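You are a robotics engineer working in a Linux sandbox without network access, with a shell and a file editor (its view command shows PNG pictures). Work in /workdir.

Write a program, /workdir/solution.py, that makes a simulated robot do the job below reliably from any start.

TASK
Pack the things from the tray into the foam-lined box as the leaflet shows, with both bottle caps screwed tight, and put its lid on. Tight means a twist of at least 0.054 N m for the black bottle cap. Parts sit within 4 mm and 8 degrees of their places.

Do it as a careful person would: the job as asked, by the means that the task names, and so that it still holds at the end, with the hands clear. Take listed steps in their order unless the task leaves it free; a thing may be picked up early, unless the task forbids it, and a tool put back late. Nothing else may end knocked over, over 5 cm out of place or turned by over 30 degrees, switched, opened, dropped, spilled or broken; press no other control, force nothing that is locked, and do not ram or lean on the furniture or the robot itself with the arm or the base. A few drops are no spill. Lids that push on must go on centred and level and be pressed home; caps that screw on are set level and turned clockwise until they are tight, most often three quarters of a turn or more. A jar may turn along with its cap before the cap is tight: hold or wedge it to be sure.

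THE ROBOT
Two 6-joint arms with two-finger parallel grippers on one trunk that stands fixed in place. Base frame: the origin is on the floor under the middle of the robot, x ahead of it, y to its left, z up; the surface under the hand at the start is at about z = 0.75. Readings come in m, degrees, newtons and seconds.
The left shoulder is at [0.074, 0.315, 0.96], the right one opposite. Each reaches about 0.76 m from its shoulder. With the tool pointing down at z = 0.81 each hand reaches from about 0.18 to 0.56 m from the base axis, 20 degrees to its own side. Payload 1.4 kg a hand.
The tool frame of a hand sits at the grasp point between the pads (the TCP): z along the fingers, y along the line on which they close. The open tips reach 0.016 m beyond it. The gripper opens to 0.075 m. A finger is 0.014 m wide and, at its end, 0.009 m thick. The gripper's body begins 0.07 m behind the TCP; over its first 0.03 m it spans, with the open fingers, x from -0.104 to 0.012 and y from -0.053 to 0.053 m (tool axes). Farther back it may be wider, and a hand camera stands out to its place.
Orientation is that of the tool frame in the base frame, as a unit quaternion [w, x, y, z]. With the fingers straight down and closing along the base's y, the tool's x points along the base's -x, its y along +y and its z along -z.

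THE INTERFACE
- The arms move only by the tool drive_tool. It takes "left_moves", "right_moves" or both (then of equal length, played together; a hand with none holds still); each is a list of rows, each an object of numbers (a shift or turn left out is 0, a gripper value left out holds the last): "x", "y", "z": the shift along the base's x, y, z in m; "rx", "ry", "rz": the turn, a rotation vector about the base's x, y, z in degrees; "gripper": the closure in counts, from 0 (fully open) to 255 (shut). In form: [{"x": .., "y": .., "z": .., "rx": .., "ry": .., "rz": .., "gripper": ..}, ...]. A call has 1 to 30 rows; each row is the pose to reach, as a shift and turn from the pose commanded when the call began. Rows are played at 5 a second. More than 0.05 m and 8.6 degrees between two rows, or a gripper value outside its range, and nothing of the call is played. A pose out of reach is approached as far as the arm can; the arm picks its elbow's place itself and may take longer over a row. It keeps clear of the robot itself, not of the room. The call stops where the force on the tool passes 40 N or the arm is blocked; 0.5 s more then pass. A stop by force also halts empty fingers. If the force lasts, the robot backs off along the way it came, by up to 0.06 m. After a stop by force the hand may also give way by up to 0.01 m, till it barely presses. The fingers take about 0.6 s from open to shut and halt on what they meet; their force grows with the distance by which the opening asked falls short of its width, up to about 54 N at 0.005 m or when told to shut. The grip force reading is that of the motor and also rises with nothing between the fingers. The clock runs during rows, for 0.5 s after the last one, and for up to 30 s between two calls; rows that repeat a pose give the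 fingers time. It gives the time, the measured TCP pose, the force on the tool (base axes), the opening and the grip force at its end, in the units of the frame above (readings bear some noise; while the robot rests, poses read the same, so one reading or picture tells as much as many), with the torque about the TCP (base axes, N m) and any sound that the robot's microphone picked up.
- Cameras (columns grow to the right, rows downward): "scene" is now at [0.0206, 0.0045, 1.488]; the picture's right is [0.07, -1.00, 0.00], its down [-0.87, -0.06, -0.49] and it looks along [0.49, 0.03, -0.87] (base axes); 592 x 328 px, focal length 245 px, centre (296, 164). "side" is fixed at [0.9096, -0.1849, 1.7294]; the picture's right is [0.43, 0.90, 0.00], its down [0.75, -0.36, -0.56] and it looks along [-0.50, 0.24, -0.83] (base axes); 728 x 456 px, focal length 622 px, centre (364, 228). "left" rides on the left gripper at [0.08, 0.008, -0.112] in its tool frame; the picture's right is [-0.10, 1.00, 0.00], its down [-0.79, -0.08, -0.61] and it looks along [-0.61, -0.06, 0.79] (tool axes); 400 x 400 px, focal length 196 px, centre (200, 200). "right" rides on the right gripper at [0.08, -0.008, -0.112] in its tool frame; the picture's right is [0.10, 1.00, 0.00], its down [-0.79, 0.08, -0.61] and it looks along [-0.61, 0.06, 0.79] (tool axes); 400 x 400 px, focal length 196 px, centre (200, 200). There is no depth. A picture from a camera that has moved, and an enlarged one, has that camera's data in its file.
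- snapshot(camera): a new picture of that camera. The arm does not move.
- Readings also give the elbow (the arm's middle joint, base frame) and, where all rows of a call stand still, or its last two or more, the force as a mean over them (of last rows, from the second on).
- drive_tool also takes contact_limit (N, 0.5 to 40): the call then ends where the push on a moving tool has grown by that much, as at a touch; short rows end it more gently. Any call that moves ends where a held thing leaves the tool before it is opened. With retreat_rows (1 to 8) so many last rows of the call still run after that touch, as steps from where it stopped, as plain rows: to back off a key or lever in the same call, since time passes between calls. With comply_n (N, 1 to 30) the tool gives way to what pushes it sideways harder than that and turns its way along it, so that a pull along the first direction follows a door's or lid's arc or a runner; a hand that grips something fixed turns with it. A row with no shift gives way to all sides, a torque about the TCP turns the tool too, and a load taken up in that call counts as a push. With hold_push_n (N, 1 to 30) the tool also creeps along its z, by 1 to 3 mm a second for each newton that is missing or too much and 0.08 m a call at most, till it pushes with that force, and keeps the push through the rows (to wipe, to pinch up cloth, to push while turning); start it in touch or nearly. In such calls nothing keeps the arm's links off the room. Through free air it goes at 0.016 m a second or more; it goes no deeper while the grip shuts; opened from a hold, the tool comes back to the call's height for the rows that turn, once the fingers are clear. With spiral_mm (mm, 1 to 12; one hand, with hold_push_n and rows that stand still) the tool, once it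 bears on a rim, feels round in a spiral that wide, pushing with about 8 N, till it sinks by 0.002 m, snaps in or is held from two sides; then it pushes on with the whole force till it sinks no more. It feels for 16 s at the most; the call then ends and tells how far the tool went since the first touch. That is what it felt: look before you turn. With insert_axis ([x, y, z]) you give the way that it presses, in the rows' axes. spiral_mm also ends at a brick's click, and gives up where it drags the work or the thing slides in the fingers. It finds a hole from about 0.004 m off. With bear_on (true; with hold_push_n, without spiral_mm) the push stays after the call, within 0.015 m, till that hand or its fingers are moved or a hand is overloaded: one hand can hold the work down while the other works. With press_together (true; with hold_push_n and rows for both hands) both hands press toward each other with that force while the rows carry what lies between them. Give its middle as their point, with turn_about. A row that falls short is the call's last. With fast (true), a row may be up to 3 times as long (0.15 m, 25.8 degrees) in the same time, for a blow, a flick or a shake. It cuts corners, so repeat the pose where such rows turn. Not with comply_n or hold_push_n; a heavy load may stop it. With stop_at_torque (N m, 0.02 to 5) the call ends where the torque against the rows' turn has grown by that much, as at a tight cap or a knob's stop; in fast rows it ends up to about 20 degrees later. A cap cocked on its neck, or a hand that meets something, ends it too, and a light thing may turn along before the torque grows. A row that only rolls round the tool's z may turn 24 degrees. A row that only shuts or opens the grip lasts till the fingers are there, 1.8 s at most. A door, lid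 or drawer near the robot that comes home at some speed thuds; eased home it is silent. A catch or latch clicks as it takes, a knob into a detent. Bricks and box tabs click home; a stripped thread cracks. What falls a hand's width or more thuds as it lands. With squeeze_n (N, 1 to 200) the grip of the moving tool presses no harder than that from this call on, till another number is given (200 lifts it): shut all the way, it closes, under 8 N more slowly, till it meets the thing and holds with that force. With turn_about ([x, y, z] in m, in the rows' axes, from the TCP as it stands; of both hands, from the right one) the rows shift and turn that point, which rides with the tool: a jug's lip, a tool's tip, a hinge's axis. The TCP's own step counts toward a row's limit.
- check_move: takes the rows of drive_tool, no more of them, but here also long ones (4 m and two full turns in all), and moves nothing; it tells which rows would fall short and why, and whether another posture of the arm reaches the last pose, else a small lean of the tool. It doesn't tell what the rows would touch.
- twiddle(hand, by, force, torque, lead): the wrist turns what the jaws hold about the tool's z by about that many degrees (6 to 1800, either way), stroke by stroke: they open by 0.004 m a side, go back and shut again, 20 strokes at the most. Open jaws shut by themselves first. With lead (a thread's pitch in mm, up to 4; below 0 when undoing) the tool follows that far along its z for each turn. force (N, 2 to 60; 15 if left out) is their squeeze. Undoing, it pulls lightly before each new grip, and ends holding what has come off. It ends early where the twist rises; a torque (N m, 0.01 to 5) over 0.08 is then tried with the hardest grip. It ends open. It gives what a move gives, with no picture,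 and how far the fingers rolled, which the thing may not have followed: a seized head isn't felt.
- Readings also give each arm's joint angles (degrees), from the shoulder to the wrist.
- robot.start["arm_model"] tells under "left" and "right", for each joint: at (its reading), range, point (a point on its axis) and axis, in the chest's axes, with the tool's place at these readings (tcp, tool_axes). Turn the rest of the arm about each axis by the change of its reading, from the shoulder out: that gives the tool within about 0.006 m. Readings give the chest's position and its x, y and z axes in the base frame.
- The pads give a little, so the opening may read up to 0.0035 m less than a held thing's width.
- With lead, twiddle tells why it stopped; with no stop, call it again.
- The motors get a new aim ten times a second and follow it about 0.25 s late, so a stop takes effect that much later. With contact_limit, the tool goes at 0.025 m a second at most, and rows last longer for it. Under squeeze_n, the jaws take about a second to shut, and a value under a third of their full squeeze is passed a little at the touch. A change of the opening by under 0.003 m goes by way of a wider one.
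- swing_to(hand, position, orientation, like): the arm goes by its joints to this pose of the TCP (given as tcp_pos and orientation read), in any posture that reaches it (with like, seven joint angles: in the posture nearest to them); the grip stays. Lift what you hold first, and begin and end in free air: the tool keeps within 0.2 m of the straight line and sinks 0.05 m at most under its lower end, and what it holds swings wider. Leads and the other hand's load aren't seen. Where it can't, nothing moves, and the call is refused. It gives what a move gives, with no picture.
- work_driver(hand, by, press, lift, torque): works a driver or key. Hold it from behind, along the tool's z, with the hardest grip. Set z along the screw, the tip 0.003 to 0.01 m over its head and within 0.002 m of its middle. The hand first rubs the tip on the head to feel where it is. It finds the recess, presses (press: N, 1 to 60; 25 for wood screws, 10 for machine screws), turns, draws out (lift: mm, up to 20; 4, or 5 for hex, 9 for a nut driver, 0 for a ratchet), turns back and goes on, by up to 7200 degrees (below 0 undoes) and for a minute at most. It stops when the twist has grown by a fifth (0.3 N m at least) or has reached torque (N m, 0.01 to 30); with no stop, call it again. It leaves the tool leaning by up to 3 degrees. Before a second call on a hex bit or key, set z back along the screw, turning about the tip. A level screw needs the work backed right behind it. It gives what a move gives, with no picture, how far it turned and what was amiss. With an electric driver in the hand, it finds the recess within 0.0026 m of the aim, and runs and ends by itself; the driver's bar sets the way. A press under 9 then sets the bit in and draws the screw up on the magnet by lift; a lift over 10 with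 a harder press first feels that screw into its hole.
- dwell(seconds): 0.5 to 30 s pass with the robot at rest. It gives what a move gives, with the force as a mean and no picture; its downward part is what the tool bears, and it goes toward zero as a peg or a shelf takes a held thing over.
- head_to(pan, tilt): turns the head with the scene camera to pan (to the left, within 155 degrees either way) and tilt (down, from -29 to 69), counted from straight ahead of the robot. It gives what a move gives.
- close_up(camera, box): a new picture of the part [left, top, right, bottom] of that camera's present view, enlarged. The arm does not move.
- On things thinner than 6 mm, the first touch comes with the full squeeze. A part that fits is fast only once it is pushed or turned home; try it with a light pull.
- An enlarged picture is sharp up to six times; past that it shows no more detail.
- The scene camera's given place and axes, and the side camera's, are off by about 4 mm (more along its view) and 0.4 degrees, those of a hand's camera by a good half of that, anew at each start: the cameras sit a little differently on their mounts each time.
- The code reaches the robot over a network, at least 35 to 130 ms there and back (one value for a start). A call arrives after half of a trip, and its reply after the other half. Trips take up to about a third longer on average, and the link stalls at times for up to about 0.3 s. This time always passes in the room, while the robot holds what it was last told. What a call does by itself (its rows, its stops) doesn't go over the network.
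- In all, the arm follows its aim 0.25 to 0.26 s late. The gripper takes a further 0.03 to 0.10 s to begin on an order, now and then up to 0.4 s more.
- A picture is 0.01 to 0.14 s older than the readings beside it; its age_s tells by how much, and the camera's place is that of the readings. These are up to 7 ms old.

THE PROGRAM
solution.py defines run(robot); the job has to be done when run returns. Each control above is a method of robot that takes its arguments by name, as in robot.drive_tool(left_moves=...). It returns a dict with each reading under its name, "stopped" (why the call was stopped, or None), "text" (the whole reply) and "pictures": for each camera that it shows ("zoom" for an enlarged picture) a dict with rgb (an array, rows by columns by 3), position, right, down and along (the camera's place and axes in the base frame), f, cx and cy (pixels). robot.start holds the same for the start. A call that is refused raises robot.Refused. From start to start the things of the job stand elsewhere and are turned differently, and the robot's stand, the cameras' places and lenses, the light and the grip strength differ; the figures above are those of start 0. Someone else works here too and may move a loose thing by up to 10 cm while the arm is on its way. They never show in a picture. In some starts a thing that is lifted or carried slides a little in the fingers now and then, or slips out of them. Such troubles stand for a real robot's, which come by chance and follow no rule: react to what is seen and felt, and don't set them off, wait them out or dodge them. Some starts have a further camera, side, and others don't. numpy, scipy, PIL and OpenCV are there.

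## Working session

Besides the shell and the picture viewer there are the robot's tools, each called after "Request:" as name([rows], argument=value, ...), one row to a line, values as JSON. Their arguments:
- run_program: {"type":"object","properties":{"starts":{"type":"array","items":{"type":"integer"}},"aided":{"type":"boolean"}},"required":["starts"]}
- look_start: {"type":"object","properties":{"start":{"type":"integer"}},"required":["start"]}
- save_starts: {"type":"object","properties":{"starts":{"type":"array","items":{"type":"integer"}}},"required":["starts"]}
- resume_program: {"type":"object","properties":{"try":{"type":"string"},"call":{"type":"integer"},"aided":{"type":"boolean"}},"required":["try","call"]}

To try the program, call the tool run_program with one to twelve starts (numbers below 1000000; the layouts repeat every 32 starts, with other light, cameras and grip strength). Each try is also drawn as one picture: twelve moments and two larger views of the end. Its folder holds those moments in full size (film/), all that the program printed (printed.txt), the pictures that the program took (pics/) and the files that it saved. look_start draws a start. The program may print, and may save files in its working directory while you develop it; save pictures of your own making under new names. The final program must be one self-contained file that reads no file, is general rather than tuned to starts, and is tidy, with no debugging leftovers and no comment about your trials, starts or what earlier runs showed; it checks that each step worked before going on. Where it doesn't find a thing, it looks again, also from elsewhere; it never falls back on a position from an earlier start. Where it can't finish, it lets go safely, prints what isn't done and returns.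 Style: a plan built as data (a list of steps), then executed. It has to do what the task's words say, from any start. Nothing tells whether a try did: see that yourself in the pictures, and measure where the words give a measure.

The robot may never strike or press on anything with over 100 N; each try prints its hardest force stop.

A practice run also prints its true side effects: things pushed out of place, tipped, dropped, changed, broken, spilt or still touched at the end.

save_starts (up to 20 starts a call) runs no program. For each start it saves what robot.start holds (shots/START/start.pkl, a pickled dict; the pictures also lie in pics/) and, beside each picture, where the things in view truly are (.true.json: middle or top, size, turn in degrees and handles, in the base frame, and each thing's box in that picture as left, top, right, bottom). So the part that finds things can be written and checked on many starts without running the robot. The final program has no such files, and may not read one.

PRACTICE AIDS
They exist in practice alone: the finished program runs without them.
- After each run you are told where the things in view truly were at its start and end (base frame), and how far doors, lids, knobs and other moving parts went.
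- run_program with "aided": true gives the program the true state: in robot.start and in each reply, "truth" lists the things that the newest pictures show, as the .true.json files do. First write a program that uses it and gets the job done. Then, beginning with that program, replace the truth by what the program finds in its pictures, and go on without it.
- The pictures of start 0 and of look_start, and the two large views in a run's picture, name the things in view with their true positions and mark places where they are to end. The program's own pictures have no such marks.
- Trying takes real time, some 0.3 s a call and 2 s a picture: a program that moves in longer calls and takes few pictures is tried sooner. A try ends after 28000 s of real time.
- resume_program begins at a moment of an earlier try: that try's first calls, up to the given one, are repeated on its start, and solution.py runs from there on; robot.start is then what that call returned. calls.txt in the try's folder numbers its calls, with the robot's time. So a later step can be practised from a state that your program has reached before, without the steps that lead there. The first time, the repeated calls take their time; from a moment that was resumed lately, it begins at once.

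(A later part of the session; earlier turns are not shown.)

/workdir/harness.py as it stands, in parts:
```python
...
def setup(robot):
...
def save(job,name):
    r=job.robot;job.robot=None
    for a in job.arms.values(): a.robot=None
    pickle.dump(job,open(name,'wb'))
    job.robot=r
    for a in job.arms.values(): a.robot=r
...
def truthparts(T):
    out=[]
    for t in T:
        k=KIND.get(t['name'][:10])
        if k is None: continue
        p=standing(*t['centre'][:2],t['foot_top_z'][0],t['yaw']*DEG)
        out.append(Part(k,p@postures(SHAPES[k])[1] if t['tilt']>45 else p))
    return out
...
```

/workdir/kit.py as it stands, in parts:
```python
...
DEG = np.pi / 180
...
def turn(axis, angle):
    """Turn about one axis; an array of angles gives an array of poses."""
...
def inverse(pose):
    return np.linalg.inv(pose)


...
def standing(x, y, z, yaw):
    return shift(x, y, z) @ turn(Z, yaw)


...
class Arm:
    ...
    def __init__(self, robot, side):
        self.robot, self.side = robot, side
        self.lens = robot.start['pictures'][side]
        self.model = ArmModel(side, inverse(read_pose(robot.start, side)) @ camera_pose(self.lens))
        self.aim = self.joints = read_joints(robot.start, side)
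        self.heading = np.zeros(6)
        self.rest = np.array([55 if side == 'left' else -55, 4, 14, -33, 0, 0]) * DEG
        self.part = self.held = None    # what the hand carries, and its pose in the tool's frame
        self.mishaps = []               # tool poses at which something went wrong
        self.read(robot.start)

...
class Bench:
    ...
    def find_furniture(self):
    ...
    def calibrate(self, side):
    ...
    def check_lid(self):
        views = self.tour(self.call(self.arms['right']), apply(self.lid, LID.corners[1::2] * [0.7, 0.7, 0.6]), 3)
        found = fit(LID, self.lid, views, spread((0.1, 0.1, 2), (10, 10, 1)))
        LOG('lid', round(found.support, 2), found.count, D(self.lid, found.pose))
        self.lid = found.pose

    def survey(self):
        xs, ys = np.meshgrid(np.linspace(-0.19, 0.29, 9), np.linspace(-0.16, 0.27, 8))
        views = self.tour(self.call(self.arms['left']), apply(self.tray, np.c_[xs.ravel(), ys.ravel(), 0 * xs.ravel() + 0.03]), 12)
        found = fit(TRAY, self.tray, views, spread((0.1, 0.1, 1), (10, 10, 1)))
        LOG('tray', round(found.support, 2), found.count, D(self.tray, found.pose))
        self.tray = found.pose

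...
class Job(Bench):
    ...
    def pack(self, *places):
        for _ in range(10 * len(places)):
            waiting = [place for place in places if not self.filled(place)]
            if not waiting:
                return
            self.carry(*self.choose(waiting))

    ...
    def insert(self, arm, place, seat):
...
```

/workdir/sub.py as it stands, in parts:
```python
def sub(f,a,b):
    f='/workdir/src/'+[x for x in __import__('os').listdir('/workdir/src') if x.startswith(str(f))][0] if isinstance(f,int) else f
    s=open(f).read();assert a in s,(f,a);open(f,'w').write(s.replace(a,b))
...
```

```bash
cd /workdir; cat src/60_plan.py src/70_job.py
```

```text
# ---------------------------------------------------------------- grasps and ways from place to place

LIFT = 0.09         # how far a hand goes straight up from a grasp, and comes straight down
FINGER_GAP = 0.004  # between each open finger and the part
LEAST_ROOM = 0.002  # between the hand and anything else
CARRY_COST = 2.0
HOLDS = {  # the width, depth and height of what the fingers may close on, in mm, if not the whole part
    'teal bottle': (24, 24, 52), 'brown bottle': (24, 24, 52), 'charger': (27, 27, 40), 'heater': (50, 27, 53),
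    'adaptor': (60, 30, 46), 'red reel': (38, 18, 54), 'white reel': (38, 18, 54), 'green tube': (99, 18, 54),
    'white tube': (99, 18, 54)}


@dataclass
class Grasps:
    tools: np.ndarray   # poses of the tool in the part's frame
    widths: np.ndarray
    costs: np.ndarray


@cache
def grasps_for(kind):
    """Ways to hold a part: across each of its axes, from all round, deep or shallow, in the middle or near a corner."""
    shape = SHAPES[kind]
    size = np.array(HOLDS[kind]) * MM if kind in HOLDS else shape.size
    middle, half, rows = np.array([0, 0, size[Z] / 2]), np.minimum(size, shape.size) / 2, []
    if kind == 'lid':
        size, middle, half = np.array([99, 14, 99]) * MM, np.array([0, 0, 38 * MM]), np.zeros(3)
    for axis, sign, angle in itertools.product((X, Y, Z), (-1, 1), np.arange(-165, 181, 15) * DEG):
        if size[axis] > 0.067 or (axis == Z and kind in HOLDS):
            continue
        across = sign * np.eye(3)[axis]
        along = to_pose(np.r_[across * angle, 0, 0, 0])[:3, :3] @ ([0, 0, -1] if axis != Z else [0, -1, 0])
        tool = np.eye(4)
        tool[:3, :3] = np.c_[np.cross(across, along), across, along]
        side = -np.sign(along.round(3))
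        main = side * (abs(along) > abs(along).max() - 1e-3) * ([1, 1, 1] if abs(along[Z]) < 0.1 else [0, 0, 1])
        top = side * [0, 0, 1] if abs(along[Z]) > 0.1 else main
        for toward, inset, depth, cost in ((top, 16, 10, 0), (top, 16, 6, 0.05), (top, 14, 3, 0.2), (side, 14, 7, 0.3),
                                           (side, 8, 3, 1.0)):
            point = middle + toward * np.maximum(half - inset * MM, 0)
            pose = shift(*(point + along * (depth - 16) * MM)) @ tool
            rows.append((pose, size[axis], cost + (0 if axis == Y else 0.25) + 2 * abs(point[X]) / 0.1))
    tools, widths, costs = map(np.array, zip(*rows))
    _, first = np.unique(tools.reshape(-1, 16).round(4), axis=0, return_index=True)
    first = first[clearance(hand_solids(40)[8:], tools[first], [(np.eye(4), shape.solids)]) > 3 * MM]
    return Grasps(tools[first], widths[first], costs[first])


@cache
def askew_grasps(kind):
    """Grasps for an upright part that is too far off for a square one: the fingers meet its faces at an angle."""
    square, shape = grasps_for(kind), SHAPES[kind]
    keep = (square.tools[:, 2, 2] < -0.4) & (abs(square.tools[:, 2, 1]) < 0.1) & (square.widths < 0.04)
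    bases, rows = square.tools[keep], []
    size = np.minimum(np.array(HOLDS.get(kind, (999,) * 3)) * MM, shape.size)
    grid = np.meshgrid(*(np.linspace(-side / 2, side / 2, int(side / 0.004) + 2) for side in size))
    body = np.stack(grid, -1).reshape(-1, 3) + [0, 0, size[Z] / 2]
    for twist, tilt in itertools.product((-30, -15, 0, 15, 30), (-40, -30, -20, -10, 0, 10, 20, 30, 40)):
        angle = np.hypot(twist, tilt)
        if not 0 < angle < 43:
            continue
        level = shift(*bases[:, :3, 3].T) @ turn(Z, np.arctan2(-bases[:, 0, 1], bases[:, 1, 1]))
        tools = level @ turn(Z, twist * DEG) @ turn(X, tilt * DEG) @ inverse(level) @ bases
        tools = tools @ shift(z=square.widths[keep] / 2 * np.tan(abs(tilt) * DEG))
        x, y, z = np.moveaxis(apply(inverse(tools), body), -1, 0)
        between = (x < 0.009) & (x > np.where(z > 0.005, -0.008, -0.05)) & (z < 0.017)
        low, high = np.where(between, y, 1).min(1), np.where(between, y, -1).max(1)
        good = (0.01 < high - low) & (high - low < WIDEST - 0.012)
        rows.append((tools[good] @ shift(y=(low + high)[good] / 2), np.ceil((high - low)[good] / 0.004 + 0.5) * 0.004,
                     square.costs[keep][good] + (angle / 25) ** 2))
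    return Grasps(*map(np.concatenate, zip(*rows)))


def open_hand(width):
    return hand_solids(round(min(width + 2 * FINGER_GAP, WIDEST) / MM))


def reach_costs(arm, tools):
    """What it costs to work at these tool poses, by their slant and reach alone; infinite where it can't be done."""
    slant = np.arccos(np.clip(-tools[..., 2, 2], -1, 1))
    camera_up = tools[..., 2, 0] > 0
    costs = np.full(slant.shape, np.inf)
    upright = (abs(tools[..., 2, 1]) < 0.72) & (slant < np.where(camera_up, 46, 76) * DEG)
    leeway = np.minimum(arm.model.leeway(tools[upright]), arm.model.leeway(shift(z=0.03) @ tools[upright]))
    strain = np.maximum(1 - leeway / (10 * DEG), 0) ** 2 + (slant[upright] / (50 * DEG)) ** 2 * (1 + camera_up[upright])
    costs[upright] = np.where(leeway > 1.5 * DEG, 0.5 * strain, np.inf)
    return costs


def station_costs(arm, pose, grasps, obstacles):
    """What it costs to take a part from a pose, or leave it there, with each grasp."""
    tools = pose @ grasps.tools
    costs = reach_costs(arm, tools)
    for width in np.unique(grasps.widths):
        index = np.flatnonzero(np.isfinite(costs) & (grasps.widths == width))
        room = np.full(len(index), 0.009)
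        for height in (0, 0.012, 0.028, 0.05, LIFT):
            left = room > LEAST_ROOM
            if left.any():
                raised = arm.above(tools[index[left]], height)
                room[left] = np.minimum(room[left], clearance(open_hand(width), raised, obstacles, 0.009))
                room[left] *= arm.model.leeway(raised) > 1 * DEG
        costs[index] += np.where(room > LEAST_ROOM, 2.5 * (1 - room / 0.009) ** 2, np.inf)
    for tool in arm.mishaps:
        costs += 3 * np.exp(-((tools - tool)[:, :3] ** 2).sum(1) @ [8, 8, 8, 2000])
    return costs


@dataclass
class Leg:
    """One carry: an arm takes a part by a grasp and leaves it at its place or, if not final, at a resting place."""
    arm: Arm
    grasp: np.ndarray
    width: float
    end: np.ndarray
    final: bool
    cost: float


def first_leg(arms, grasps, take, leave, ends, rests, obstacles, direct):
    """The first carry of the cheapest chain of carries that ends at one of the ends.

    Take and leave (for each end) are the costs for each arm and grasp. The resting places come as poses and costs,
    and are checked for room only once a chain uses them.
    """
    carry = CARRY_COST + np.tile(grasps.costs, len(arms))
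    if not np.isfinite(take).any() or not np.isfinite(leave).any():
        return None
    stops, checked = np.full((1, len(carry)), np.inf), set()
    if not direct or (take + carry + leave.min(0)).min() > 2.1 * CARRY_COST:
        poses, prices = rests()
        stops = np.concatenate([reach_costs(arm, poses[:, None] @ grasps.tools) for arm in arms], 1)
        stops = np.vstack([stops + prices[:, None] / 2, np.full(len(carry), np.inf)]).astype(np.float32)
    for _ in range(250):
        levels = [carry + leave.min(0)]  # what is still to pay with a part in hand and so many stops ahead
        totals = [take + levels[0] + (0 if direct else np.inf)]
        while len(levels) < 4 and np.min(totals) > 1.1 * CARRY_COST * (len(levels) + 1):
            levels.append(carry + (stops + (stops + levels[-1]).min(1)[:, None]).min(0))
            totals.append(take + levels[-1])
        count, first = np.unravel_index(np.argmin(totals), np.shape(totals))
        if not np.isfinite(totals[count][first]):
            return None
        chain, held = [], first
        for level in levels[:count][::-1]:
            chain.append(int((stops[:, held] + (stops + level).min(1)).argmin()))
            held = (stops[chain[-1]] + level).argmin()
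        if checked.issuperset(chain):
            arm, index = divmod(first, len(grasps.tools))
            end = poses[chain[0]] if chain else ends[leave[:, first].argmin()]
            return Leg(arms[arm], grasps.tools[index], grasps.widths[index], end, not chain, totals[count][first])
        for k in set(chain) - checked:
            stops[k] = np.concatenate([station_costs(arm, poses[k], grasps, obstacles) for arm in arms]) + prices[k] / 2
            checked.add(k)
    return None


def postures(shape):
    """The ways in which a part can rest on a flat surface, upright first."""
    result = []
    for tip in (np.eye(4), turn(X, np.pi / 2), turn(Y, np.pi / 2)):
        corners = np.vstack([apply(tip, solid.corners) - [0, 0, solid.radius] for solid in shape.solids])
        result.append(shift(*-apply(tip, shape.middle)[0, :2], -corners[:, 2].min()) @ tip)
    return result


def resting_places(shape, surface, half, obstacles, upright):
    """Free poses on a level surface of the given half sizes, and what each costs for being near other things."""
    xs, ys = (axis.ravel() for axis in np.meshgrid(*(np.linspace(0.012 - side, side - 0.012, 21) for side in half)))
    places = surface @ shift(xs, ys)
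    free = clearance([drum(2, 9, 60)], places, obstacles, 0.07)
    kept = []
    for i in np.argsort(-free.round(3) - 0.1 * np.hypot(xs, ys), kind='stable'):
        if free[i] > 0.02 and all(np.hypot(xs[i] - xs[k], ys[i] - ys[k]) > 0.03 for k in kept):
            kept.append(i)
    poses = np.concatenate([(places[kept][:, None] @ turn(Z, np.arange(0, 360 if k else 180, 15) * DEG) @ posture)
                            .reshape(-1, 4, 4) for k, posture in enumerate(postures(shape)[:1 if upright else 3])])
    room = clearance([block(*shape.size[:2] / MM, 0, shape.size[Z] / MM)], poses, obstacles, 0.04)
    good = (abs(apply(inverse(surface) @ poses, shape.corners)[..., :2]) < half).all((1, 2)) & (room > 0.012)
    return poses[good], 1.5 * (1 - room[good] / 0.04) ** 2


def squared(held, shape, part):
    """How a shape sits in the tool's frame once the fingers have centred it and turned it part of the way square."""
    pads = np.array([0, 0, 0.01])
    across = held[:3, abs(held[Y, :3]).argmax()]
    across = across * np.sign(across[Y])
    offset = across * (across @ (apply(held, shape.middle)[0] - pads))
    twist = unit(np.cross(across, [0, 1, 0])) * np.arccos(min(across[Y], 1))
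    return shift(*pads) @ to_pose(np.r_[twist * part, 0, 0, 0]) @ shift(*-pads - offset) @ held


# ---------------------------------------------------------------- what is where

CALIBRATION_ANGLES = [  # lean, sideways lean and roll of the tool, in degrees, for the left arm
    (15, 0, 0), (20, 12, -45), (15, -15, -90), (30, 15, -100), (35, -12, -30), (12, 18, 20), (30, -10, 60),
    (15, 12, 100), (8, -18, 85), (45, 0, 10)]
SURVEY_ANGLES = [(0, 0, 0), (10, 0, -90), (10, 0, 90), (25, 0, 0), (30, 0, -70), (30, 0, 70), (5, 0, -110),
                 (5, 0, 110), (40, 0, 20), (10, 0, -40), (10, 0, 40), (40, 0, -20)]


class Lost(Trouble):
    """Something is not where it was."""


@dataclass(eq=False)
class Part:
    kind: str
    pose: np.ndarray
    place: str = None   # the name of its place in the box, once it is there

    @property
    def shape(self):
        return SHAPES[self.kind]

    @property
    def body(self):
        return self.pose, self.shape.solids

    @property
    def corners(self):
        return apply(self.pose, self.shape.corners)


class Bench:
    """The arms, and what is known of the things on the table."""

    def __init__(self, robot):
        self.robot = robot
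        self.arms = {side: Arm(robot, side) for side in ('left', 'right')}
        self.box_shape = box_shape()
        self.box = self.tray = self.lid = None
        self.parts = []
        self.fixed = [(shift(0.5, 0, TABLE_Z), [block(1500, 2500, -100, 0)])]

    def scene(self):
        return View(self.robot.snapshot(camera='scene')['pictures']['scene'])

    def spot(self, shape, view, middle, reach, yaws):
        guesses = sweep(shape, view, (*middle, TABLE_Z), reach, np.array(yaws) * DEG, 4 * MM, 6)
        found = max((refine(shape, guess, [view], spread((0, 0, 5), (20, 20, 3)), 4 * MM) for guess in guesses),
                    key=lambda found: found.support)
        return standing(*found.pose[:2, 3], TABLE_Z, yaw_of(found.pose)), found.support

    def find_furniture(self):
        view = self.scene()
        facing = np.arange(-125, -54, 2.5)
        self.box, support = self.spot(box_shape(spacing=6), view, (0.42, -0.05), (0.25, 0.35), [*facing, *facing + 180])
        x, y = self.box[:2, 3]
        self.tray, _ = self.spot(TRAY, view, (x + 0.05, y + 0.33), (0.15, 0.13), np.arange(-15, 16, 1.5))
        self.lid, _ = self.spot(LID, view, (x, y - 0.35), (0.15, 0.15), facing)
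        behind = apply(self.box, self.box_shape.points)[:, 0].max()
        leaflet = shift(behind, self.tray[1, 3] - 0.18, TABLE_Z) @ turn(Y, 25 * DEG)
        self.fixed += [(leaflet, [block(400, 500, 0, 320, x=200, y=-250)])]

    def obstacles(self, *without):
        furniture = [(self.box, self.box_shape.solids), (self.tray, TRAY.solids), (self.lid, LID.solids)]
        return self.fixed + furniture + [part.body for part in self.parts if part not in without]

    def surroundings(self, *without):
        """The obstacles for long moves, which keep above whatever may stand on the table unseen."""
        return self.obstacles(*without) + [(shift(0.5, 0, TABLE_Z), [block(1500, 2500, 0, 80)])]

    def park(self, *arms):
        for arm in arms:
            if abs(arm.joints - arm.rest).max() > 2 * DEG:
                arm.travel(arm.rest, self.surroundings())

    def call(self, arm):
        """Makes room for an arm."""
        self.park(*(other for other in self.arms.values() if other is not arm))
        return arm

    def calibrate(self, side):
        arm = self.call(self.arms[side])
        mirror = np.array([1, 1, 1] if side == 'left' else [1, -1, -1])
        points = apply(self.box, [(x * MM, y * MM, FOAM_TOP * MM) for x, y, *_ in POCKETS.values()])
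        for angles in CALIBRATION_ANGLES:
            doubt = 1 / (1 + len(arm.model.sightings))
            tool = arm.vantage(points, mirror * angles, 0.875 + 0.075 * doubt + np.array([0, 0.03, 0.06]),
                               self.surroundings(), 0.03 + 0.05 * doubt, (4 + 12 * doubt) * DEG)
            if tool is None:
                continue
            arm.travel(tool, self.surroundings(), opening=0, margin=0.03 + 0.03 * doubt)
            view = arm.look()
            found = align(self.box_shape, self.box, view, int(15 + 45 * doubt))
            if found.support > 0.55:
                arm.model.learn(arm.joints, view.pose, found, self.box)
                misfit = arm.model.solve()
        LOG('cal', arm.side, misfit.round(1))

    def tour(self, arm, points, count):
        """Pictures from several sides that between them show the points."""
        views, need = [], np.ones(len(points))
        for angles in SURVEY_ANGLES[:count]:
            tool = arm.vantage(points, angles, [0.87, 0.9, 0.93], self.surroundings(), 0.025, 4 * DEG, need)
            if tool is not None:
                arm.travel(tool, self.surroundings(), opening=0)
                views.append(arm.look())
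                near = np.linalg.norm(points - views[-1].pose[:3, 3], axis=1) < 0.36
                need[views[-1].sees(points) & near] *= 0.35
        return views

    def check_lid(self):
        views = self.tour(self.call(self.arms['right']), apply(self.lid, LID.corners[1::2] * [0.7, 0.7, 0.6]), 3)
        found = fit(LID, self.lid, views, spread((0.1, 0.1, 2), (10, 10, 1)))
        LOG('lid', round(found.support, 2), found.count, D(self.lid, found.pose))
        self.lid = found.pose

    def survey(self):
        xs, ys = np.meshgrid(np.linspace(-0.19, 0.29, 9), np.linspace(-0.16, 0.27, 8))
        views = self.tour(self.call(self.arms['left']), apply(self.tray, np.c_[xs.ravel(), ys.ravel(), 0 * xs.ravel() + 0.03]), 12)
        found = fit(TRAY, self.tray, views, spread((0.1, 0.1, 1), (10, 10, 1)))
        LOG('tray', round(found.support, 2), found.count, D(self.tray, found.pose))
        self.tray = found.pose

    def sight(self, arm, part, sigma, border=0.01):
        """Looks at a part where it rests and brings its pose up to date."""
        view = arm.look(part.corners, border)
        level = lever(inverse(part.pose) @ shift(*part.pose[:3, 3]))
        found = fit(part.shape, part.pose, [view], level @ sigma, self.obstacles(part))
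        LOG(' sight', round(found.support, 2), found.count, D(part.pose, found.pose))
        SHOW(view, part.shape, found.pose)
        if found.support < 0.45:
            raise Lost(f'the {part.kind} is not where it was')
        part.pose = found.pose
        return view

    def move_box(self, pose):
        for part in self.parts:
            if part.place:
                part.pose = pose @ inverse(self.box) @ part.pose
        self.box = pose

    def check_box(self, view, near, sigma):
        """Brings the box's pose up to date, as it shows around a pose near which the hand is to work."""
        shape = box_shape(frozenset(part.place for part in self.parts), 3)
        found = fit(shape, self.box, [view], lever(inverse(self.box) @ near) @ sigma, [part.body for part in self.parts])
        LOG(' box', round(found.support, 2), found.count, D(near, found.pose @ inverse(self.box) @ near))
        SHOW(view, shape, found.pose)
        if found.count > 25 and found.support < 0.6:
            raise Lost('the box is not where it was')
        self.move_box(found.pose)
```

```bash
cd /workdir; cat src/75_work.py; cat harness.py build.py sub.py
```

```text
# ---------------------------------------------------------------- the work

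SQUEEZE = 30  # N
POCKET_DEPTH = (FOAM_TOP - POCKET_FLOOR) * MM


def kind_for(place):
    return 'battery' if 'battery' in place else place


class Job(Bench):
    def seats(self, place):
        """The poses at which a part may be let go in its place, and what each costs."""
        x, y, *_ = POCKETS[place]
        poses = [shift(x * MM, y * MM, POCKET_FLOOR * MM + drop) @ turn(Z, yaw) for drop in (0, 0.007) for yaw in (0, np.pi)]
        return self.box @ np.array(poses), np.array([0, 0, 0.4, 0.4])

    def rests(self, part, keep_free):
        others = [other.body for other in self.parts if other is not part] + [(self.box, BOX.solids), *keep_free]
        others += [*self.fixed[1:], (self.lid, LID.solids[1:])]
        upright = part.pose[2, 2] > 0.7
        on_tray = resting_places(part.shape, self.tray @ shift(z=0.004), (0.157, 0.137), others, upright)
        on_lid = resting_places(part.shape, self.lid @ shift(z=0.028), (0.13, 0.09), others, upright)
        return np.concatenate([on_tray[0], on_lid[0]]), np.r_[on_tray[1], on_lid[1] + 0.8]

    def plan(self, part, place, without=(), keep_free=()):
        """The next carry of a part toward its place or, if a hand holds it, the rest of this carry."""
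        arms, grasps, obstacles = list(self.arms.values()), grasps_for(part.kind), self.obstacles(part, *without)
        holder = next((arm for arm in arms if arm.part is part), None)
        if holder:
            grasps = Grasps(np.concatenate([grasps.tools, [inverse(holder.held)]]), np.r_[grasps.widths, holder.opening],
                            np.r_[grasps.costs, 3])
            take = np.concatenate([np.r_[np.full(len(grasps.costs) - 1, np.inf), -3 if arm is holder else np.inf] for arm in arms])
        else:
            take = np.concatenate([station_costs(arm, part.pose, grasps, obstacles) for arm in arms])
        ends, prices = self.seats(place)
        leave = np.array([np.concatenate([station_costs(arm, end, grasps, obstacles) + price + 0.8 * self.blind(arm, end, grasps)
                                          for arm in arms]) for end, price in zip(ends, prices)])
        leg = first_leg(arms, grasps, take, leave, ends, lambda: self.rests(part, keep_free), obstacles, not keep_free)
        cost = leg.cost if leg else np.inf
        if not holder and part.pose[2, 2] > 0.95 and take.min() > 0.7:
            askew = askew_grasps(part.kind)
            for arm in arms:
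                costs = station_costs(arm, part.pose, askew, obstacles) + askew.costs + 2.5 * CARRY_COST + leave.min()
                if costs.min() < cost:
                    cost, best = costs.min(), costs.argmin()
                    leg = Leg(arm, askew.tools[best], askew.widths[best], None, False, cost)
        return leg

    def blind(self, arm, end, grasps):
        """For each grasp, whether a wall of the box would hide the place from the hand's camera."""
        mouth = inverse(self.box) @ shift(z=POCKET_DEPTH) @ end
        return hidden((mouth @ grasps.tools @ arm.model.mount)[:, :3, 3], mouth[:3, 3], self.box_shape.solids[:4], 0)

    def choose(self, places):
        """The next carry for one of the places: its part, its place and its leg."""
        for place in places:
            options = [(part, place, self.plan(part, place)) for part in self.loose(kind_for(place))]
            options = [option for option in options if option[2]]
            if options:
                return min(options, key=lambda option: option[2].cost)
        for place in places:
            for part in self.loose(kind_for(place)):
                option = self.clear_way(part, place)
                if option:
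                    return option
        raise Trouble(f'no way was found to pack the {places[0]}')

    def loose(self, kind=None):
        return [part for part in self.parts if not part.place and kind in (None, part.kind)]

    def clear_way(self, part, place):
        """A carry that takes away one of the loose parts that keep the hand from this one."""
        near = sorted(set(self.loose()) - {part}, key=lambda other: np.linalg.norm(other.pose[:3, 3] - part.pose[:3, 3]))
        for without in [*([other] for other in near[:6]), *itertools.combinations(near[:5], 2), near]:
            leg = self.plan(part, place, without)
            if leg is None:
                continue
            hand = [(leg.arm.above(part.pose @ leg.grasp, height), open_hand(leg.width)) for height in (0, 0.03)]
            for other in without:
                if clearance(other.shape.solids, other.pose, hand)[0] < 0.006:
                    home = next(name for name in POCKETS if kind_for(name) == other.kind and not self.filled(name))
                    aside = self.plan(other, home, keep_free=hand)
                    if aside:
                        return other, home, aside
        return None

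    def filled(self, place):
        return any(part.place == place for part in self.parts)

    def pack(self, *places):
        for _ in range(10 * len(places)):
            waiting = [place for place in places if not self.filled(place)]
            if not waiting:
                return
            self.carry(*self.choose(waiting))

    def carry(self, part, place, leg):
        arm = self.call(leg.arm)
        t = part.pose @ leg.grasp
        LOG(place, arm.side, 'final' if leg.final else 'askew' if leg.end is None else 'rest', 'cost %.1f slant %.0f tilt %.0f' % (leg.cost, np.arccos(np.clip(-t[2, 2], -1, 1)) / DEG, np.arcsin(t[2, 1]) / DEG), leg.grasp[:3, 3] / MM, leg.grasp[:3, 1])
        self.pick(arm, part, leg)
        arrived = False
        for _ in range(5):
            if not self.still_fits(arm, leg):
                leg, arrived = self.plan(part, place), False
                if leg is None:
                    raise Trouble(f'there is no place to put the {part.kind}')
                LOG(' replanned', leg.final, leg.cost)
            if arrived:
                break
            arm.travel(arm.above(leg.end @ inverse(arm.held), LIFT), self.surroundings(part))
            arm.settle(arm.above(leg.end @ inverse(arm.held), LIFT), 0.004)
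            part.pose, before = arm.tool @ arm.held, self.box
            view = arm.look(np.vstack([part.corners, leg.end[:3, 3]]), 0.07)
            self.check_hold(arm, view)
            if leg.final:
                self.check_box(view, leg.end, spread(0.5, (4, 4, 2)))
                leg.end = self.box @ inverse(before) @ leg.end
            arrived = True
        if leg.final:
            self.insert(arm, place, inverse(self.box) @ leg.end)
        else:
            self.set_down(arm, leg.end)

    def still_fits(self, arm, leg):
        """Whether the part can be left at the leg's end as it now sits in the fingers."""
        hold = Grasps(inverse(arm.held)[None], np.array([arm.opening]), np.zeros(1))
        return leg.end is not None and station_costs(arm, leg.end, hold, self.obstacles(arm.part))[0] < np.inf

    def pick(self, arm, part, leg):
        arm.travel(arm.above(part.pose @ leg.grasp, LIFT), self.surroundings(), leg.width + 2 * FINGER_GAP)
        self.sight(arm, part, spread((0.3, 0.3, 3), (4, 4, 1)), 0.02)
        arm.column(part.pose @ leg.grasp, 0.03)
        arm.settle(arm.above(part.pose @ leg.grasp, 0.03), 0.002)
        self.sight(arm, part, spread((0.3, 0.3, 1), (1, 1, 0.7)))
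        tool = part.pose @ leg.grasp
        arm.column(tool, 0, 0.01, gain=0)
        LOG(' down', D(tool, arm.tool), arm.force)
        if gap(tool, arm.tool)[0] > 0.005 or not arm.settle(tool, 0.0015):
            arm.mishaps.append(tool)
            raise Trouble(f'the fingers did not get round the {part.kind}')
        self.sight(arm, part, spread(0.3, 0.5))
        loose = inverse(arm.tool) @ part.pose
        arm.grip(0, SQUEEZE)
        LOG(' grip', arm.opening, leg.width, D(tool, arm.tool), arm.force)
        if arm.opening < 0.008:
            arm.mishaps.append(tool)
            raise Lost(f'the fingers missed the {part.kind}')
        arm.part, arm.held = part, squared(loose, part.shape, 1)
        arm.taken = [squared(loose, part.shape, share) for share in ((1, 0.7, 0.4, 0) if leg.end is None else (1,))]
        tool = arm.tool
        arm.column(tool, 0.02, 0.01)
        arm.column(tool, LIFT)
        arm.settle(arm.above(tool, LIFT), 0.004)
        self.check_hold(arm, arm.look(apply(arm.tool @ arm.held, part.shape.corners), 0.02))
        LOG(' opening', arm.opening)

    def check_hold(self, arm, view):
        """Brings up to date how a part sits in the fingers."""
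        part, walls = arm.part, [(self.box, self.box_shape.solids[:4])]
        if arm.opening < 0.008:
            raise Lost(f'the {part.kind} has slipped out of the fingers')

        def near(held, turns, shifts):
            return fit(part.shape, arm.tool @ held, [view], lever(inverse(held)) @ spread(turns, shifts), walls)

        if len(arm.taken) > 1:
            fits = [near(held, 3, 2) for held in arm.taken]
            LOG(' askew', [(round(f.support, 2), D(arm.taken[0], inverse(arm.tool) @ f.pose)) for f in fits], D(arm.taken[0], arm.taken[-1]))
            arm.taken = [inverse(arm.tool) @ max(fits, key=lambda found: found.support).pose]
        found, slid = near(arm.taken[0], 0.8, 0.7), near(arm.taken[0], (1, 6, 1), (4, 0.7, 4))
        LOG(' hold', round(found.support, 2), round(slid.support, 2), found.count, D(arm.taken[0], inverse(arm.tool) @ found.pose), D(arm.taken[0], inverse(arm.tool) @ slid.pose))
        if slid.support > found.support + 0.07:
            found, arm.taken = slid, [inverse(arm.tool) @ slid.pose]
        SHOW(view, part.shape, found.pose)
        part.pose, arm.held = found.pose, inverse(arm.tool) @ found.pose

    def insert(self, arm, place, seat):
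        part = arm.part
        mouth = seat.copy()
        mouth[2, 3] = FOAM_TOP * MM

        def hover(height):
            arm.column(self.box @ mouth @ inverse(arm.held), height)
            arm.settle(arm.above(self.box @ mouth @ inverse(arm.held), height), 0.0006 + 0.1 * height)

        def measure():
            part.pose = arm.tool @ arm.held
            view = arm.look(np.vstack([part.corners, apply(self.box @ mouth, part.shape.corners[::2])]), 0.03)
            self.check_hold(arm, view)
            self.check_box(view, self.box @ mouth, spread(0.3, 1.5))
            LOG(' at', D(self.box @ mouth, part.pose))

        hover(0.012)
        for nudge in [(0, 0), (0, 0), (1, 0), (-1, 0), (0, 1), (0, -1)]:
            measure()
            hover(0.003)
            arm.column(self.box @ seat @ shift(*np.array(nudge) * MM) @ inverse(arm.held), 0, 0.006, gain=0)
            LOG(' in', D(self.box @ mouth, arm.tool @ arm.held), arm.force)
            if (inverse(self.box @ mouth) @ arm.tool @ arm.held)[2, 3] < -0.006:
                break
            arm.column(self.box @ mouth @ inverse(arm.held), 0.005, gain=0)
        else:
            arm.mishaps.append(self.box @ seat @ inverse(arm.held))
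            raise Trouble(f'the {part.kind} does not go into its pocket')
        self.release(arm)
        part.pose = self.box @ mouth @ shift(z=-POCKET_DEPTH)
        view = self.sight(arm, part, spread(1.5, (1, 1, 2)), 0.03)
        self.check_box(view, part.pose, spread(0.3, 1.5))
        LOG(' seated', D(self.box @ mouth @ shift(z=-POCKET_DEPTH), part.pose))
        part.pose, part.place = self.box @ mouth @ shift(z=-POCKET_DEPTH), place

    def release(self, arm):
        tool = arm.tool
        arm.grip(arm.opening + 2 * FINGER_GAP + 1 * MM)
        arm.part = None
        arm.column(tool, 0.025, 0.01)
        arm.column(tool, LIFT)
        arm.settle(arm.above(tool, LIFT), 0.004)

    def set_down(self, arm, pose):
        part, tool = arm.part, pose @ inverse(arm.held)
        arm.column(tool, 0.008)
        arm.settle(arm.above(tool, 0.008), 0.0015)
        arm.column(tool, -0.004, 0.004, gain=0)
        LOG(' set down', D(pose, arm.tool @ arm.held), arm.force)
        self.release(arm)
        part.pose = pose
        self.sight(arm, part, spread((0.3, 0.3, 3), (3, 3, 1)), 0.02)


def LOG(*words):
    pass


def SHOW(*words):
    pass


def D(a, b):
    step = to_step(inverse(a) @ b)
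    return '[%.1f %.1f %.1f | %.1f %.1f %.1f]' % (*step[3:] / MM, *step[:3] / DEG)


def TEXT(text):
    return [line for line in text.split('\n') if not line.startswith(('left_', 'right_', 'chest', 't:', 'right joints', 'left joints'))]
import sys,pickle,time,traceback,os
sys.path.insert(0,'/workdir')
os.environ.setdefault('OMP_NUM_THREADS','1');os.environ.setdefault('OPENBLAS_NUM_THREADS','1')
import numpy as np,cv2
cv2.setNumThreads(1)
import kit
from kit import *
np.set_printoptions(precision=3,suppress=True,linewidth=220)
class Rec:
    """Wraps the robot; appends every call and reply to rec.pkl (pictures stay in pics/)."""
    def __init__(s,robot):
        s._r=robot;s.start=robot.start;s.Refused=robot.Refused;s.n=0;s.t=0;s.last=robot.start
        with open('rec.pkl','wb') as f: pickle.dump((0,'start',{},strip(robot.start)),f)
    def __getattr__(s,name):
        if name.startswith('_'): raise AttributeError(name)
        def call(**k):
            r=getattr(s._r,name)(**k);s.n+=1;s.t=r.get('t',s.t);s.last=r
            with open('rec.pkl','ab') as f: pickle.dump((s.n,name,k,strip(r)),f)
            return r
        return call
def strip(r):
    r=dict(r)
    if r.get('pictures'): r['pictures']={c:{k:v for k,v in p.items() if k!='rgb'} for c,p in r['pictures'].items()}
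    return r
def setup(robot):
    R=Rec(robot);open('log.txt','w').close();open('views.pkl','wb').close()
    def LOG(*w):
        with open('log.txt','a') as f: print('[%d %.0fs %.0fc]'%(R.n,R.t,time.process_time()),*w,file=f)
    kit.LOG=LOG
    look=kit.Arm.look
    def logged(s,*a,**k):
        v=look(s,*a,**k);v.n=R.n
        with open('views.pkl','ab') as f: pickle.dump(dict(n=R.n,side=s.side,tag=getattr(R,'__dict__').get('tag'),pose=v.pose,tool=s.tool,opening=s.opening,joints=s.joints,f=v.focal,c=v.centre),f)
        return v
    kit.Arm.look=logged
    return R,LOG
def save(job,name):
    r=job.robot;job.robot=None
    for a in job.arms.values(): a.robot=None
    pickle.dump(job,open(name,'wb'))
    job.robot=r
    for a in job.arms.values(): a.robot=r
def SHOW(view,shape,pose):
    with open('fits.pkl','ab') as f: pickle.dump((getattr(view,'n',0),next((k for k,s in SHAPES.items() if s is shape),'box'),pose),f)
kit.SHOW=SHOW
KIND={'brown bath':'brown bottle','teal mouth':'teal bottle','blue trave':'battery','pink soap ':'soap','black trav':'adaptor','white mat ':'heater','orange cub':'charger','white cabl':'white reel','red cable ':'red reel','white show':'white tube','green hand':'green tube','yellow pla':'plasters','purple cot':'cotton buds','beige thre':'thread'}
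def truthparts(T):
    out=[]
    for t in T:
        k=KIND.get(t['name'][:10])
        if k is None: continue
        p=standing(*t['centre'][:2],t['foot_top_z'][0],t['yaw']*DEG)
        out.append(Part(k,p@postures(SHAPES[k])[1] if t['tilt']>45 else p))
    return out
def load(name,R):
    job=pickle.load(open(name,'rb'));job.robot=R
    for a in job.arms.values(): a.robot=R
    return job
import glob
open('/workdir/kit.py','w').write(''.join(open(f).read() for f in sorted(glob.glob('/workdir/src/*.py'))).rstrip()+'\n')
def sub(f,a,b):
    f='/workdir/src/'+[x for x in __import__('os').listdir('/workdir/src') if x.startswith(str(f))][0] if isinstance(f,int) else f
    s=open(f).read();assert a in s,(f,a);open(f,'w').write(s.replace(a,b))
def between(f,a,b,new):
    f='/workdir/src/'+[x for x in __import__('os').listdir('/workdir/src') if x.startswith(str(f))][0] if isinstance(f,int) else f
    s=open(f).read();i=s.index(a);j=s.index(b,i) if b else len(s);open(f,'w').write(s[:i]+new+s[j:])
```

```bash
cd /workdir; cat dev.py sf.py t17.py rr.py
```

```text
import os;os.environ["OPENBLAS_NUM_THREADS"]="1"
import sys,pickle,time,json
sys.path.insert(0,'/workdir')
from kit import *
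from mont import mont
from truth import truth
np.set_printoptions(precision=3,suppress=True,linewidth=200)
def draw(view,things,scale=2,blockers=(),img=None,col=(255,255,0)):
    im=cv2.resize(view.rgb,None,fx=scale,fy=scale,interpolation=cv2.INTER_CUBIC) if img is None else img
    for sh,po in things:
        p,a,rim=visible_edges(sh,po,view,blockers)
        for u,r in zip(view.project(apply(po,p)) if len(p) else [],rim):
            x,y=(u+.5)*scale
            im[int(y),int(x)]=col if r>.5 else (255,0,255)
    return im
def desc(p): return np.r_[p[:3,3]*1000,yaw_of(p)/DEG,np.arccos(min(1,p[2,2]))/DEG].round(1)
def rectv(v,o,ex,ey,w,h,res,grid=None):
    i,j=np.meshgrid(np.arange(w)-w/2+.5,np.arange(h)-h/2+.5)
    P=np.array(o)+i[...,None]*res*np.array(ex)+j[...,None]*res*np.array(ey)
    uv=v.project(P).astype(np.float32);im=cv2.remap(v.rgb,uv[...,0],uv[...,1],cv2.INTER_CUBIC)
    if grid:
        g=grid/res
        for a in np.arange(-int(w/2/g),int(w/2/g)+1):
            for b in np.arange(-int(h/2/g),int(h/2/g)+1):
                x,y=int(w/2+a*g),int(h/2+b*g)
                im[max(y-1,0):y+1,max(x-1,0):x+1]=(255,0,0) if a==0 or b==0 else (0,255,255)
    return im
def tri(obs):
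    A=0;b=0;R=[]
    for v,u in obs:
        d=v.pose[:3,:3]@unit(np.r_[(np.array(u)-v.centre)/v.focal,1]);P=np.eye(3)-np.outer(d,d);A=A+P;b=b+P@v.pose[:3,3];R.append((P,v.pose[:3,3]))
    x=np.linalg.solve(A,b);return x,[round(np.linalg.norm(P@(x-c))*1e3,1) for P,c in R]
def shapefit(make,x0,views,sig,blockers=(),widths=(4,3,2,1.5,1,1,.7,.7),rimonly=False):
    x=np.array(x0,float);sig=np.array(sig,float)
    for w in widths:
        sh,po=make(x);per=[make(x+1e-3*e) for e in np.eye(len(x))];J=[];r=[];W=[]
        for v in views:
            eye=(inverse(po)@v.pose)[:3,3];P,idx,rim=sh.contour(eye);idx=idx[v.sees(apply(po,P[idx]),blockers)]
            if rimonly: idx=idx[rim[idx]]
            if len(idx): idx=idx[~hidden(P[idx],eye,sh.solids,-.3*MM)]
            if len(idx)<3: continue
            px,n,_=edge_geometry(P[idx],sh.along[idx],po,v)
            sc=v.focal/np.linalg.norm(eye)/1000;wp=max(.6,w*sc*.4)
            _,o,s=match_edges(P[idx],sh.along[idx],rim[idx],po,v,wp)[:3]
            cols=[]
            for s2,p2 in per:
                Q=s2.contour((inverse(p2)@v.pose)[:3,3])[0]
                j=np.argmin(((P[idx][:,None]-Q[None])**2).sum(2)+1e-6*(1-abs(sh.along[idx]@s2.along.T)),1)
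                cols.append(np.clip(((v.project(apply(p2,Q[j]))-px)*n).sum(1)/1e-3/wp,-200,200))
            J.append(np.array(cols).T);r.append(o);W.append(s)
        J,r,W=map(np.concatenate,(J,r,W));d=0*x
        for _ in range(3):
            ww=W/(1+(r-J@d)**2)**2;H=J.T*ww@J+np.diag(sig**-2);d=np.linalg.solve(H,J.T*ww@r-(x-x0)/sig**2)
        x=x+d
    return x,np.sqrt(np.diag(inverse(H))),ww.mean()
def loadall(f):
    out=[]
    with open(f,'rb') as h:
        while True:
            try: out.append(pickle.load(h))
            except EOFError: return out
import glob
from PIL import Image
def views(run,tags=None,side=None,ns=None):
    want=ns
    rec=loadall(f'/workdir/runs/{run}/rec.pkl');files=sorted(f for f in glob.glob(f'/workdir/runs/{run}/pics/*.png') if '/000_' not in f)
    ns=[n for n,name,k,r in rec[1:] for c in (r.get('pictures') or {})];F=dict(zip(ns,files));out=[]
    for d in loadall(f'/workdir/runs/{run}/views.pkl'):
        if (tags is None or d['tag'] in tags) and side in (None,d['side']) and (want is None or d['n'] in want):
            v=View(dict(rgb=np.array(Image.open(F[d['n']]).convert('RGB')),f=d['f'],cx=d['c'][0]+.5,cy=d['c'][1]+.5),d['pose'],[(d['tool'],hand_solids(round(d['opening']/MM))[:10])])
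            v.d=d;v.tag=d['tag'];v.n=d['n'];out.append(v)
    return out
KIND={'brown bath':'brown bottle','teal mouth':'teal bottle','blue trave':'battery','pink soap ':'soap','black trav':'adaptor','white mat ':'heater','orange cub':'charger','white cabl':'white reel','red cable ':'red reel','white show':'white tube','green hand':'green tube','yellow pla':'plasters','purple cot':'cotton buds','beige thre':'thread'}
def truthposes(T):
    out=[]
    for t in T:
        k=KIND.get(t['name'][:10])
        if k is None: continue
        if t['tilt']>45: out.append((k,standing(*t['centre'][:2],t['foot_top_z'][0],t['yaw']*DEG)@postures(SHAPES[k])[1]))
        else: out.append((k,standing(*t['centre'][:2],t['foot_top_z'][0],t['yaw']*DEG)))
    return out
class Fake:
    def __init__(s,start): s.start=start
    def snapshot(s,camera): return s.start
"""sf.py run n0 n1 [size]: the program's pictures with their fits drawn in"""
from dev import *
run=sys.argv[1];run=[d for d in sorted(os.listdir('runs')) if d.startswith(run)][0]
ns=set()
for a in sys.argv[2].split(','):
    a=list(map(int,a.split('-')));ns|=set(range(a[0],a[-1]+1))
size=int(sys.argv[3]) if len(sys.argv)>3 else 400
F=loadall(f'runs/{run}/fits.pkl');ims=[];lab=[];B=box_shape()
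for v in views(run,ns=ns):
    k=size/v.rgb.shape[1];im=cv2.resize(v.rgb,(size,size),interpolation=cv2.INTER_AREA if k<1 else cv2.INTER_CUBIC)
    for n,kind,pose in F:
        if n==v.n:
            sh=B if kind=='box' else SHAPES[kind];p,a,w=visible_edges(sh,pose,v)
            for u in (v.project(apply(pose,p)) if len(p) else []):
                x,y=((u+.5)*k).astype(int);im[y:y+1+(size>450),x:x+1+(size>450)]=(0,255,255) if kind=='box' else (255,255,0)
    ims.append(im);lab.append(f'{v.n} {v.tag}')
mont(ims,min(len(ims),1600//size),'v/a.png',lab)
from dev import *
from harness import truthparts
ORDER=[['teal bottle','brown bottle'],['soap','left battery','right battery'],['charger','adaptor','heater'],['red reel','white reel'],['green tube','white tube'],['thread','plasters','cotton buds']]
def mkjob(i):
    s=pickle.load(open(f'shots/{i}/start.pkl','rb'));job=Job(Fake(s));job.find_furniture();T=truth(i);b=[t for t in T if 'box' in t['name']][0]
    job.box=standing(*b['centre'][:2],.75,b['yaw']*DEG);job.parts=truthparts(T);return job
def sim(job,order=ORDER):
    o=[];n=0
    for step in order:
        for it in range(30):
            wait=[p for p in step if not job.filled(p)]
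            if not wait: break
            try: part,place,leg=job.choose(wait)
            except Trouble:
                place=wait[0];p=job.loose(kind_for(place))[0];d=p.pose[:2,3]-SHOULDER['left'][:2,3];goal=job.seats(place)[0][0];g=grasps_for(p.kind);O=job.obstacles(p)
                c=lambda pose,O,g=g:''.join(' %d'%np.isfinite(station_costs(a,pose,g,O)).sum() for a in job.arms.values())
                o.append('!!%s(take%s/free%s/askew%s/leave%s; d %.2f)'%(place,c(p.pose,O),c(p.pose,job.fixed),c(p.pose,job.fixed,askew_grasps(p.kind)),c(goal,O),np.hypot(*d)));p.pose=goal;p.place=place;continue
            tag='';n+=1;cost=leg.cost
            if leg.end is None:
                a=leg.arm;a.part=part;a.held=squared(inverse(leg.grasp),part.shape,.5);a.opening=leg.width-.006;leg=job.plan(part,place);a.part=None;tag='~'
                if leg is None: o.append('!!noplace '+place);part.pose=job.seats(place)[0][0];part.place=place;continue
            if place not in step: tag+='aside'
            if not leg.final: tag+='>lid' if leg.end[2,3]>.775 and leg.end[1,3]<job.box[1,3] else '>'
            if tag or cost>4.5: o.append('%s%s%s%.0f'%(place[:1]+place.split()[-1][:4],leg.arm.side[0].upper(),tag,cost))
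            part.pose=leg.end
            if leg.final: part.place=place;part.pose=job.seats(place)[0][0]
        else: o.append('!!loop')
    return n,' '.join(o)
if __name__=='__main__':
  for i in map(int,sys.argv[1:]):
    job=mkjob(i);t0=time.process_time();n,o=sim(job)
    print(i,'%.0fs'%(time.process_time()-t0),n,o,flush=True)
"""rr.py run n0 n1: calls with the joints' trailing"""
from dev import *
run=[d for d in sorted(os.listdir('runs')) if d.startswith(sys.argv[1])][0];n0,n1=map(int,sys.argv[2:4])
rec=loadall(f'runs/{run}/rec.pkl');aim={s:inverse(SHOULDER[s])@read_pose(rec[0][3],s) for s in SHOULDER};side='left';prev=rec[0][3]
for n,name,k,r in rec[1:]:
    x=''
    if 't' not in r: continue
    for s in SHOULDER:
        if s+'_moves' in k:
            side=s;w=k[s+'_moves'][-1];p=aim[s].copy();p[:3,:3]=Rotation.from_rotvec([w['rx'],w['ry'],w['rz']],degrees=True).as_matrix()@p[:3,:3];p[:3,3]+=[w['x'],w['y'],w['z']];aim[s]=p
            x='rows %d dz %.1f %s'%(len(k[s+'_moves']),w['z']*1e3,{a:b for a,b in k.items() if 'moves' not in a} or '')
            if r['stopped'] or 'hold_push_n' in k: aim[s]=inverse(SHOULDER[s])@read_pose(r,s)
    if n0<=n<=n1:
        q=read_joints(r,side)
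        print(n,name[:5],'%.1f'%(r['t']-prev['t']),side[0],'q',(q/DEG).round(0).astype(int),'lag',((backward(aim[side])-q)/DEG).round(1),'mm',((forward(q)-aim[side])[:3,3]/MM).round(1),'F',r[side+'_ft_force'],x,' '.join(TEXT(r['text']))[:110] if name!='close_up' else '')
    prev=r
```

View /workdir/start0/pics/000_side.png

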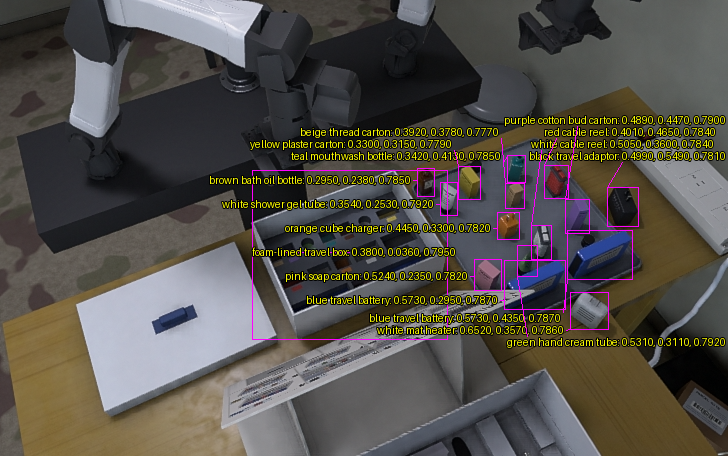

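```bash
cd /workdir; python - <<'E'
from sub import *
sub(55,"""        self.mishaps = []""","""        self.taken = []                 # the poses in that frame at which it may have been taken
        self.mishaps = []""")
E
python build.py
cat > solution.py <<'E'
import sys
sys.path.insert(0,'/workdir')
from harness import *
ORDER=[['teal bottle','brown bottle'],['soap','left battery','right battery'],['charger','adaptor','heater'],['red reel','white reel'],['green tube','white tube'],['thread','plasters','cotton buds']]
def run(robot):
    R,LOG=setup(robot);T=robot.start['truth'];pickle.dump(T,open('truth.pkl','wb'))
    try:
        job=Job(R);job.find_furniture()
        R.tag='calR';job.calibrate('right');R.tag='lid';job.check_lid();R.tag='calL';job.calibrate('left');R.tag='survey';job.survey()
        job.parts=truthparts(T)
        M=job.box@inverse(standing(*T[0]['centre'][:2],.75,T[0]['yaw']*DEG))
        if M[0,0]<0: M=job.box@turn(Z,np.pi)@inverse(standing(*T[0]['centre'][:2],.75,T[0]['yaw']*DEG))
        for p in job.parts: p.pose=M@p.pose
        save(job,'job0.pkl');R.tag='pack'
        for i,step in enumerate(ORDER):
            job.pack(*step);save(job,'job%d.pkl'%(i+1));LOG('saved',i+1)
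    except Exception:
        LOG(traceback.format_exc());print(traceback.format_exc()[-300:])
E
```

```text
(no output)
```

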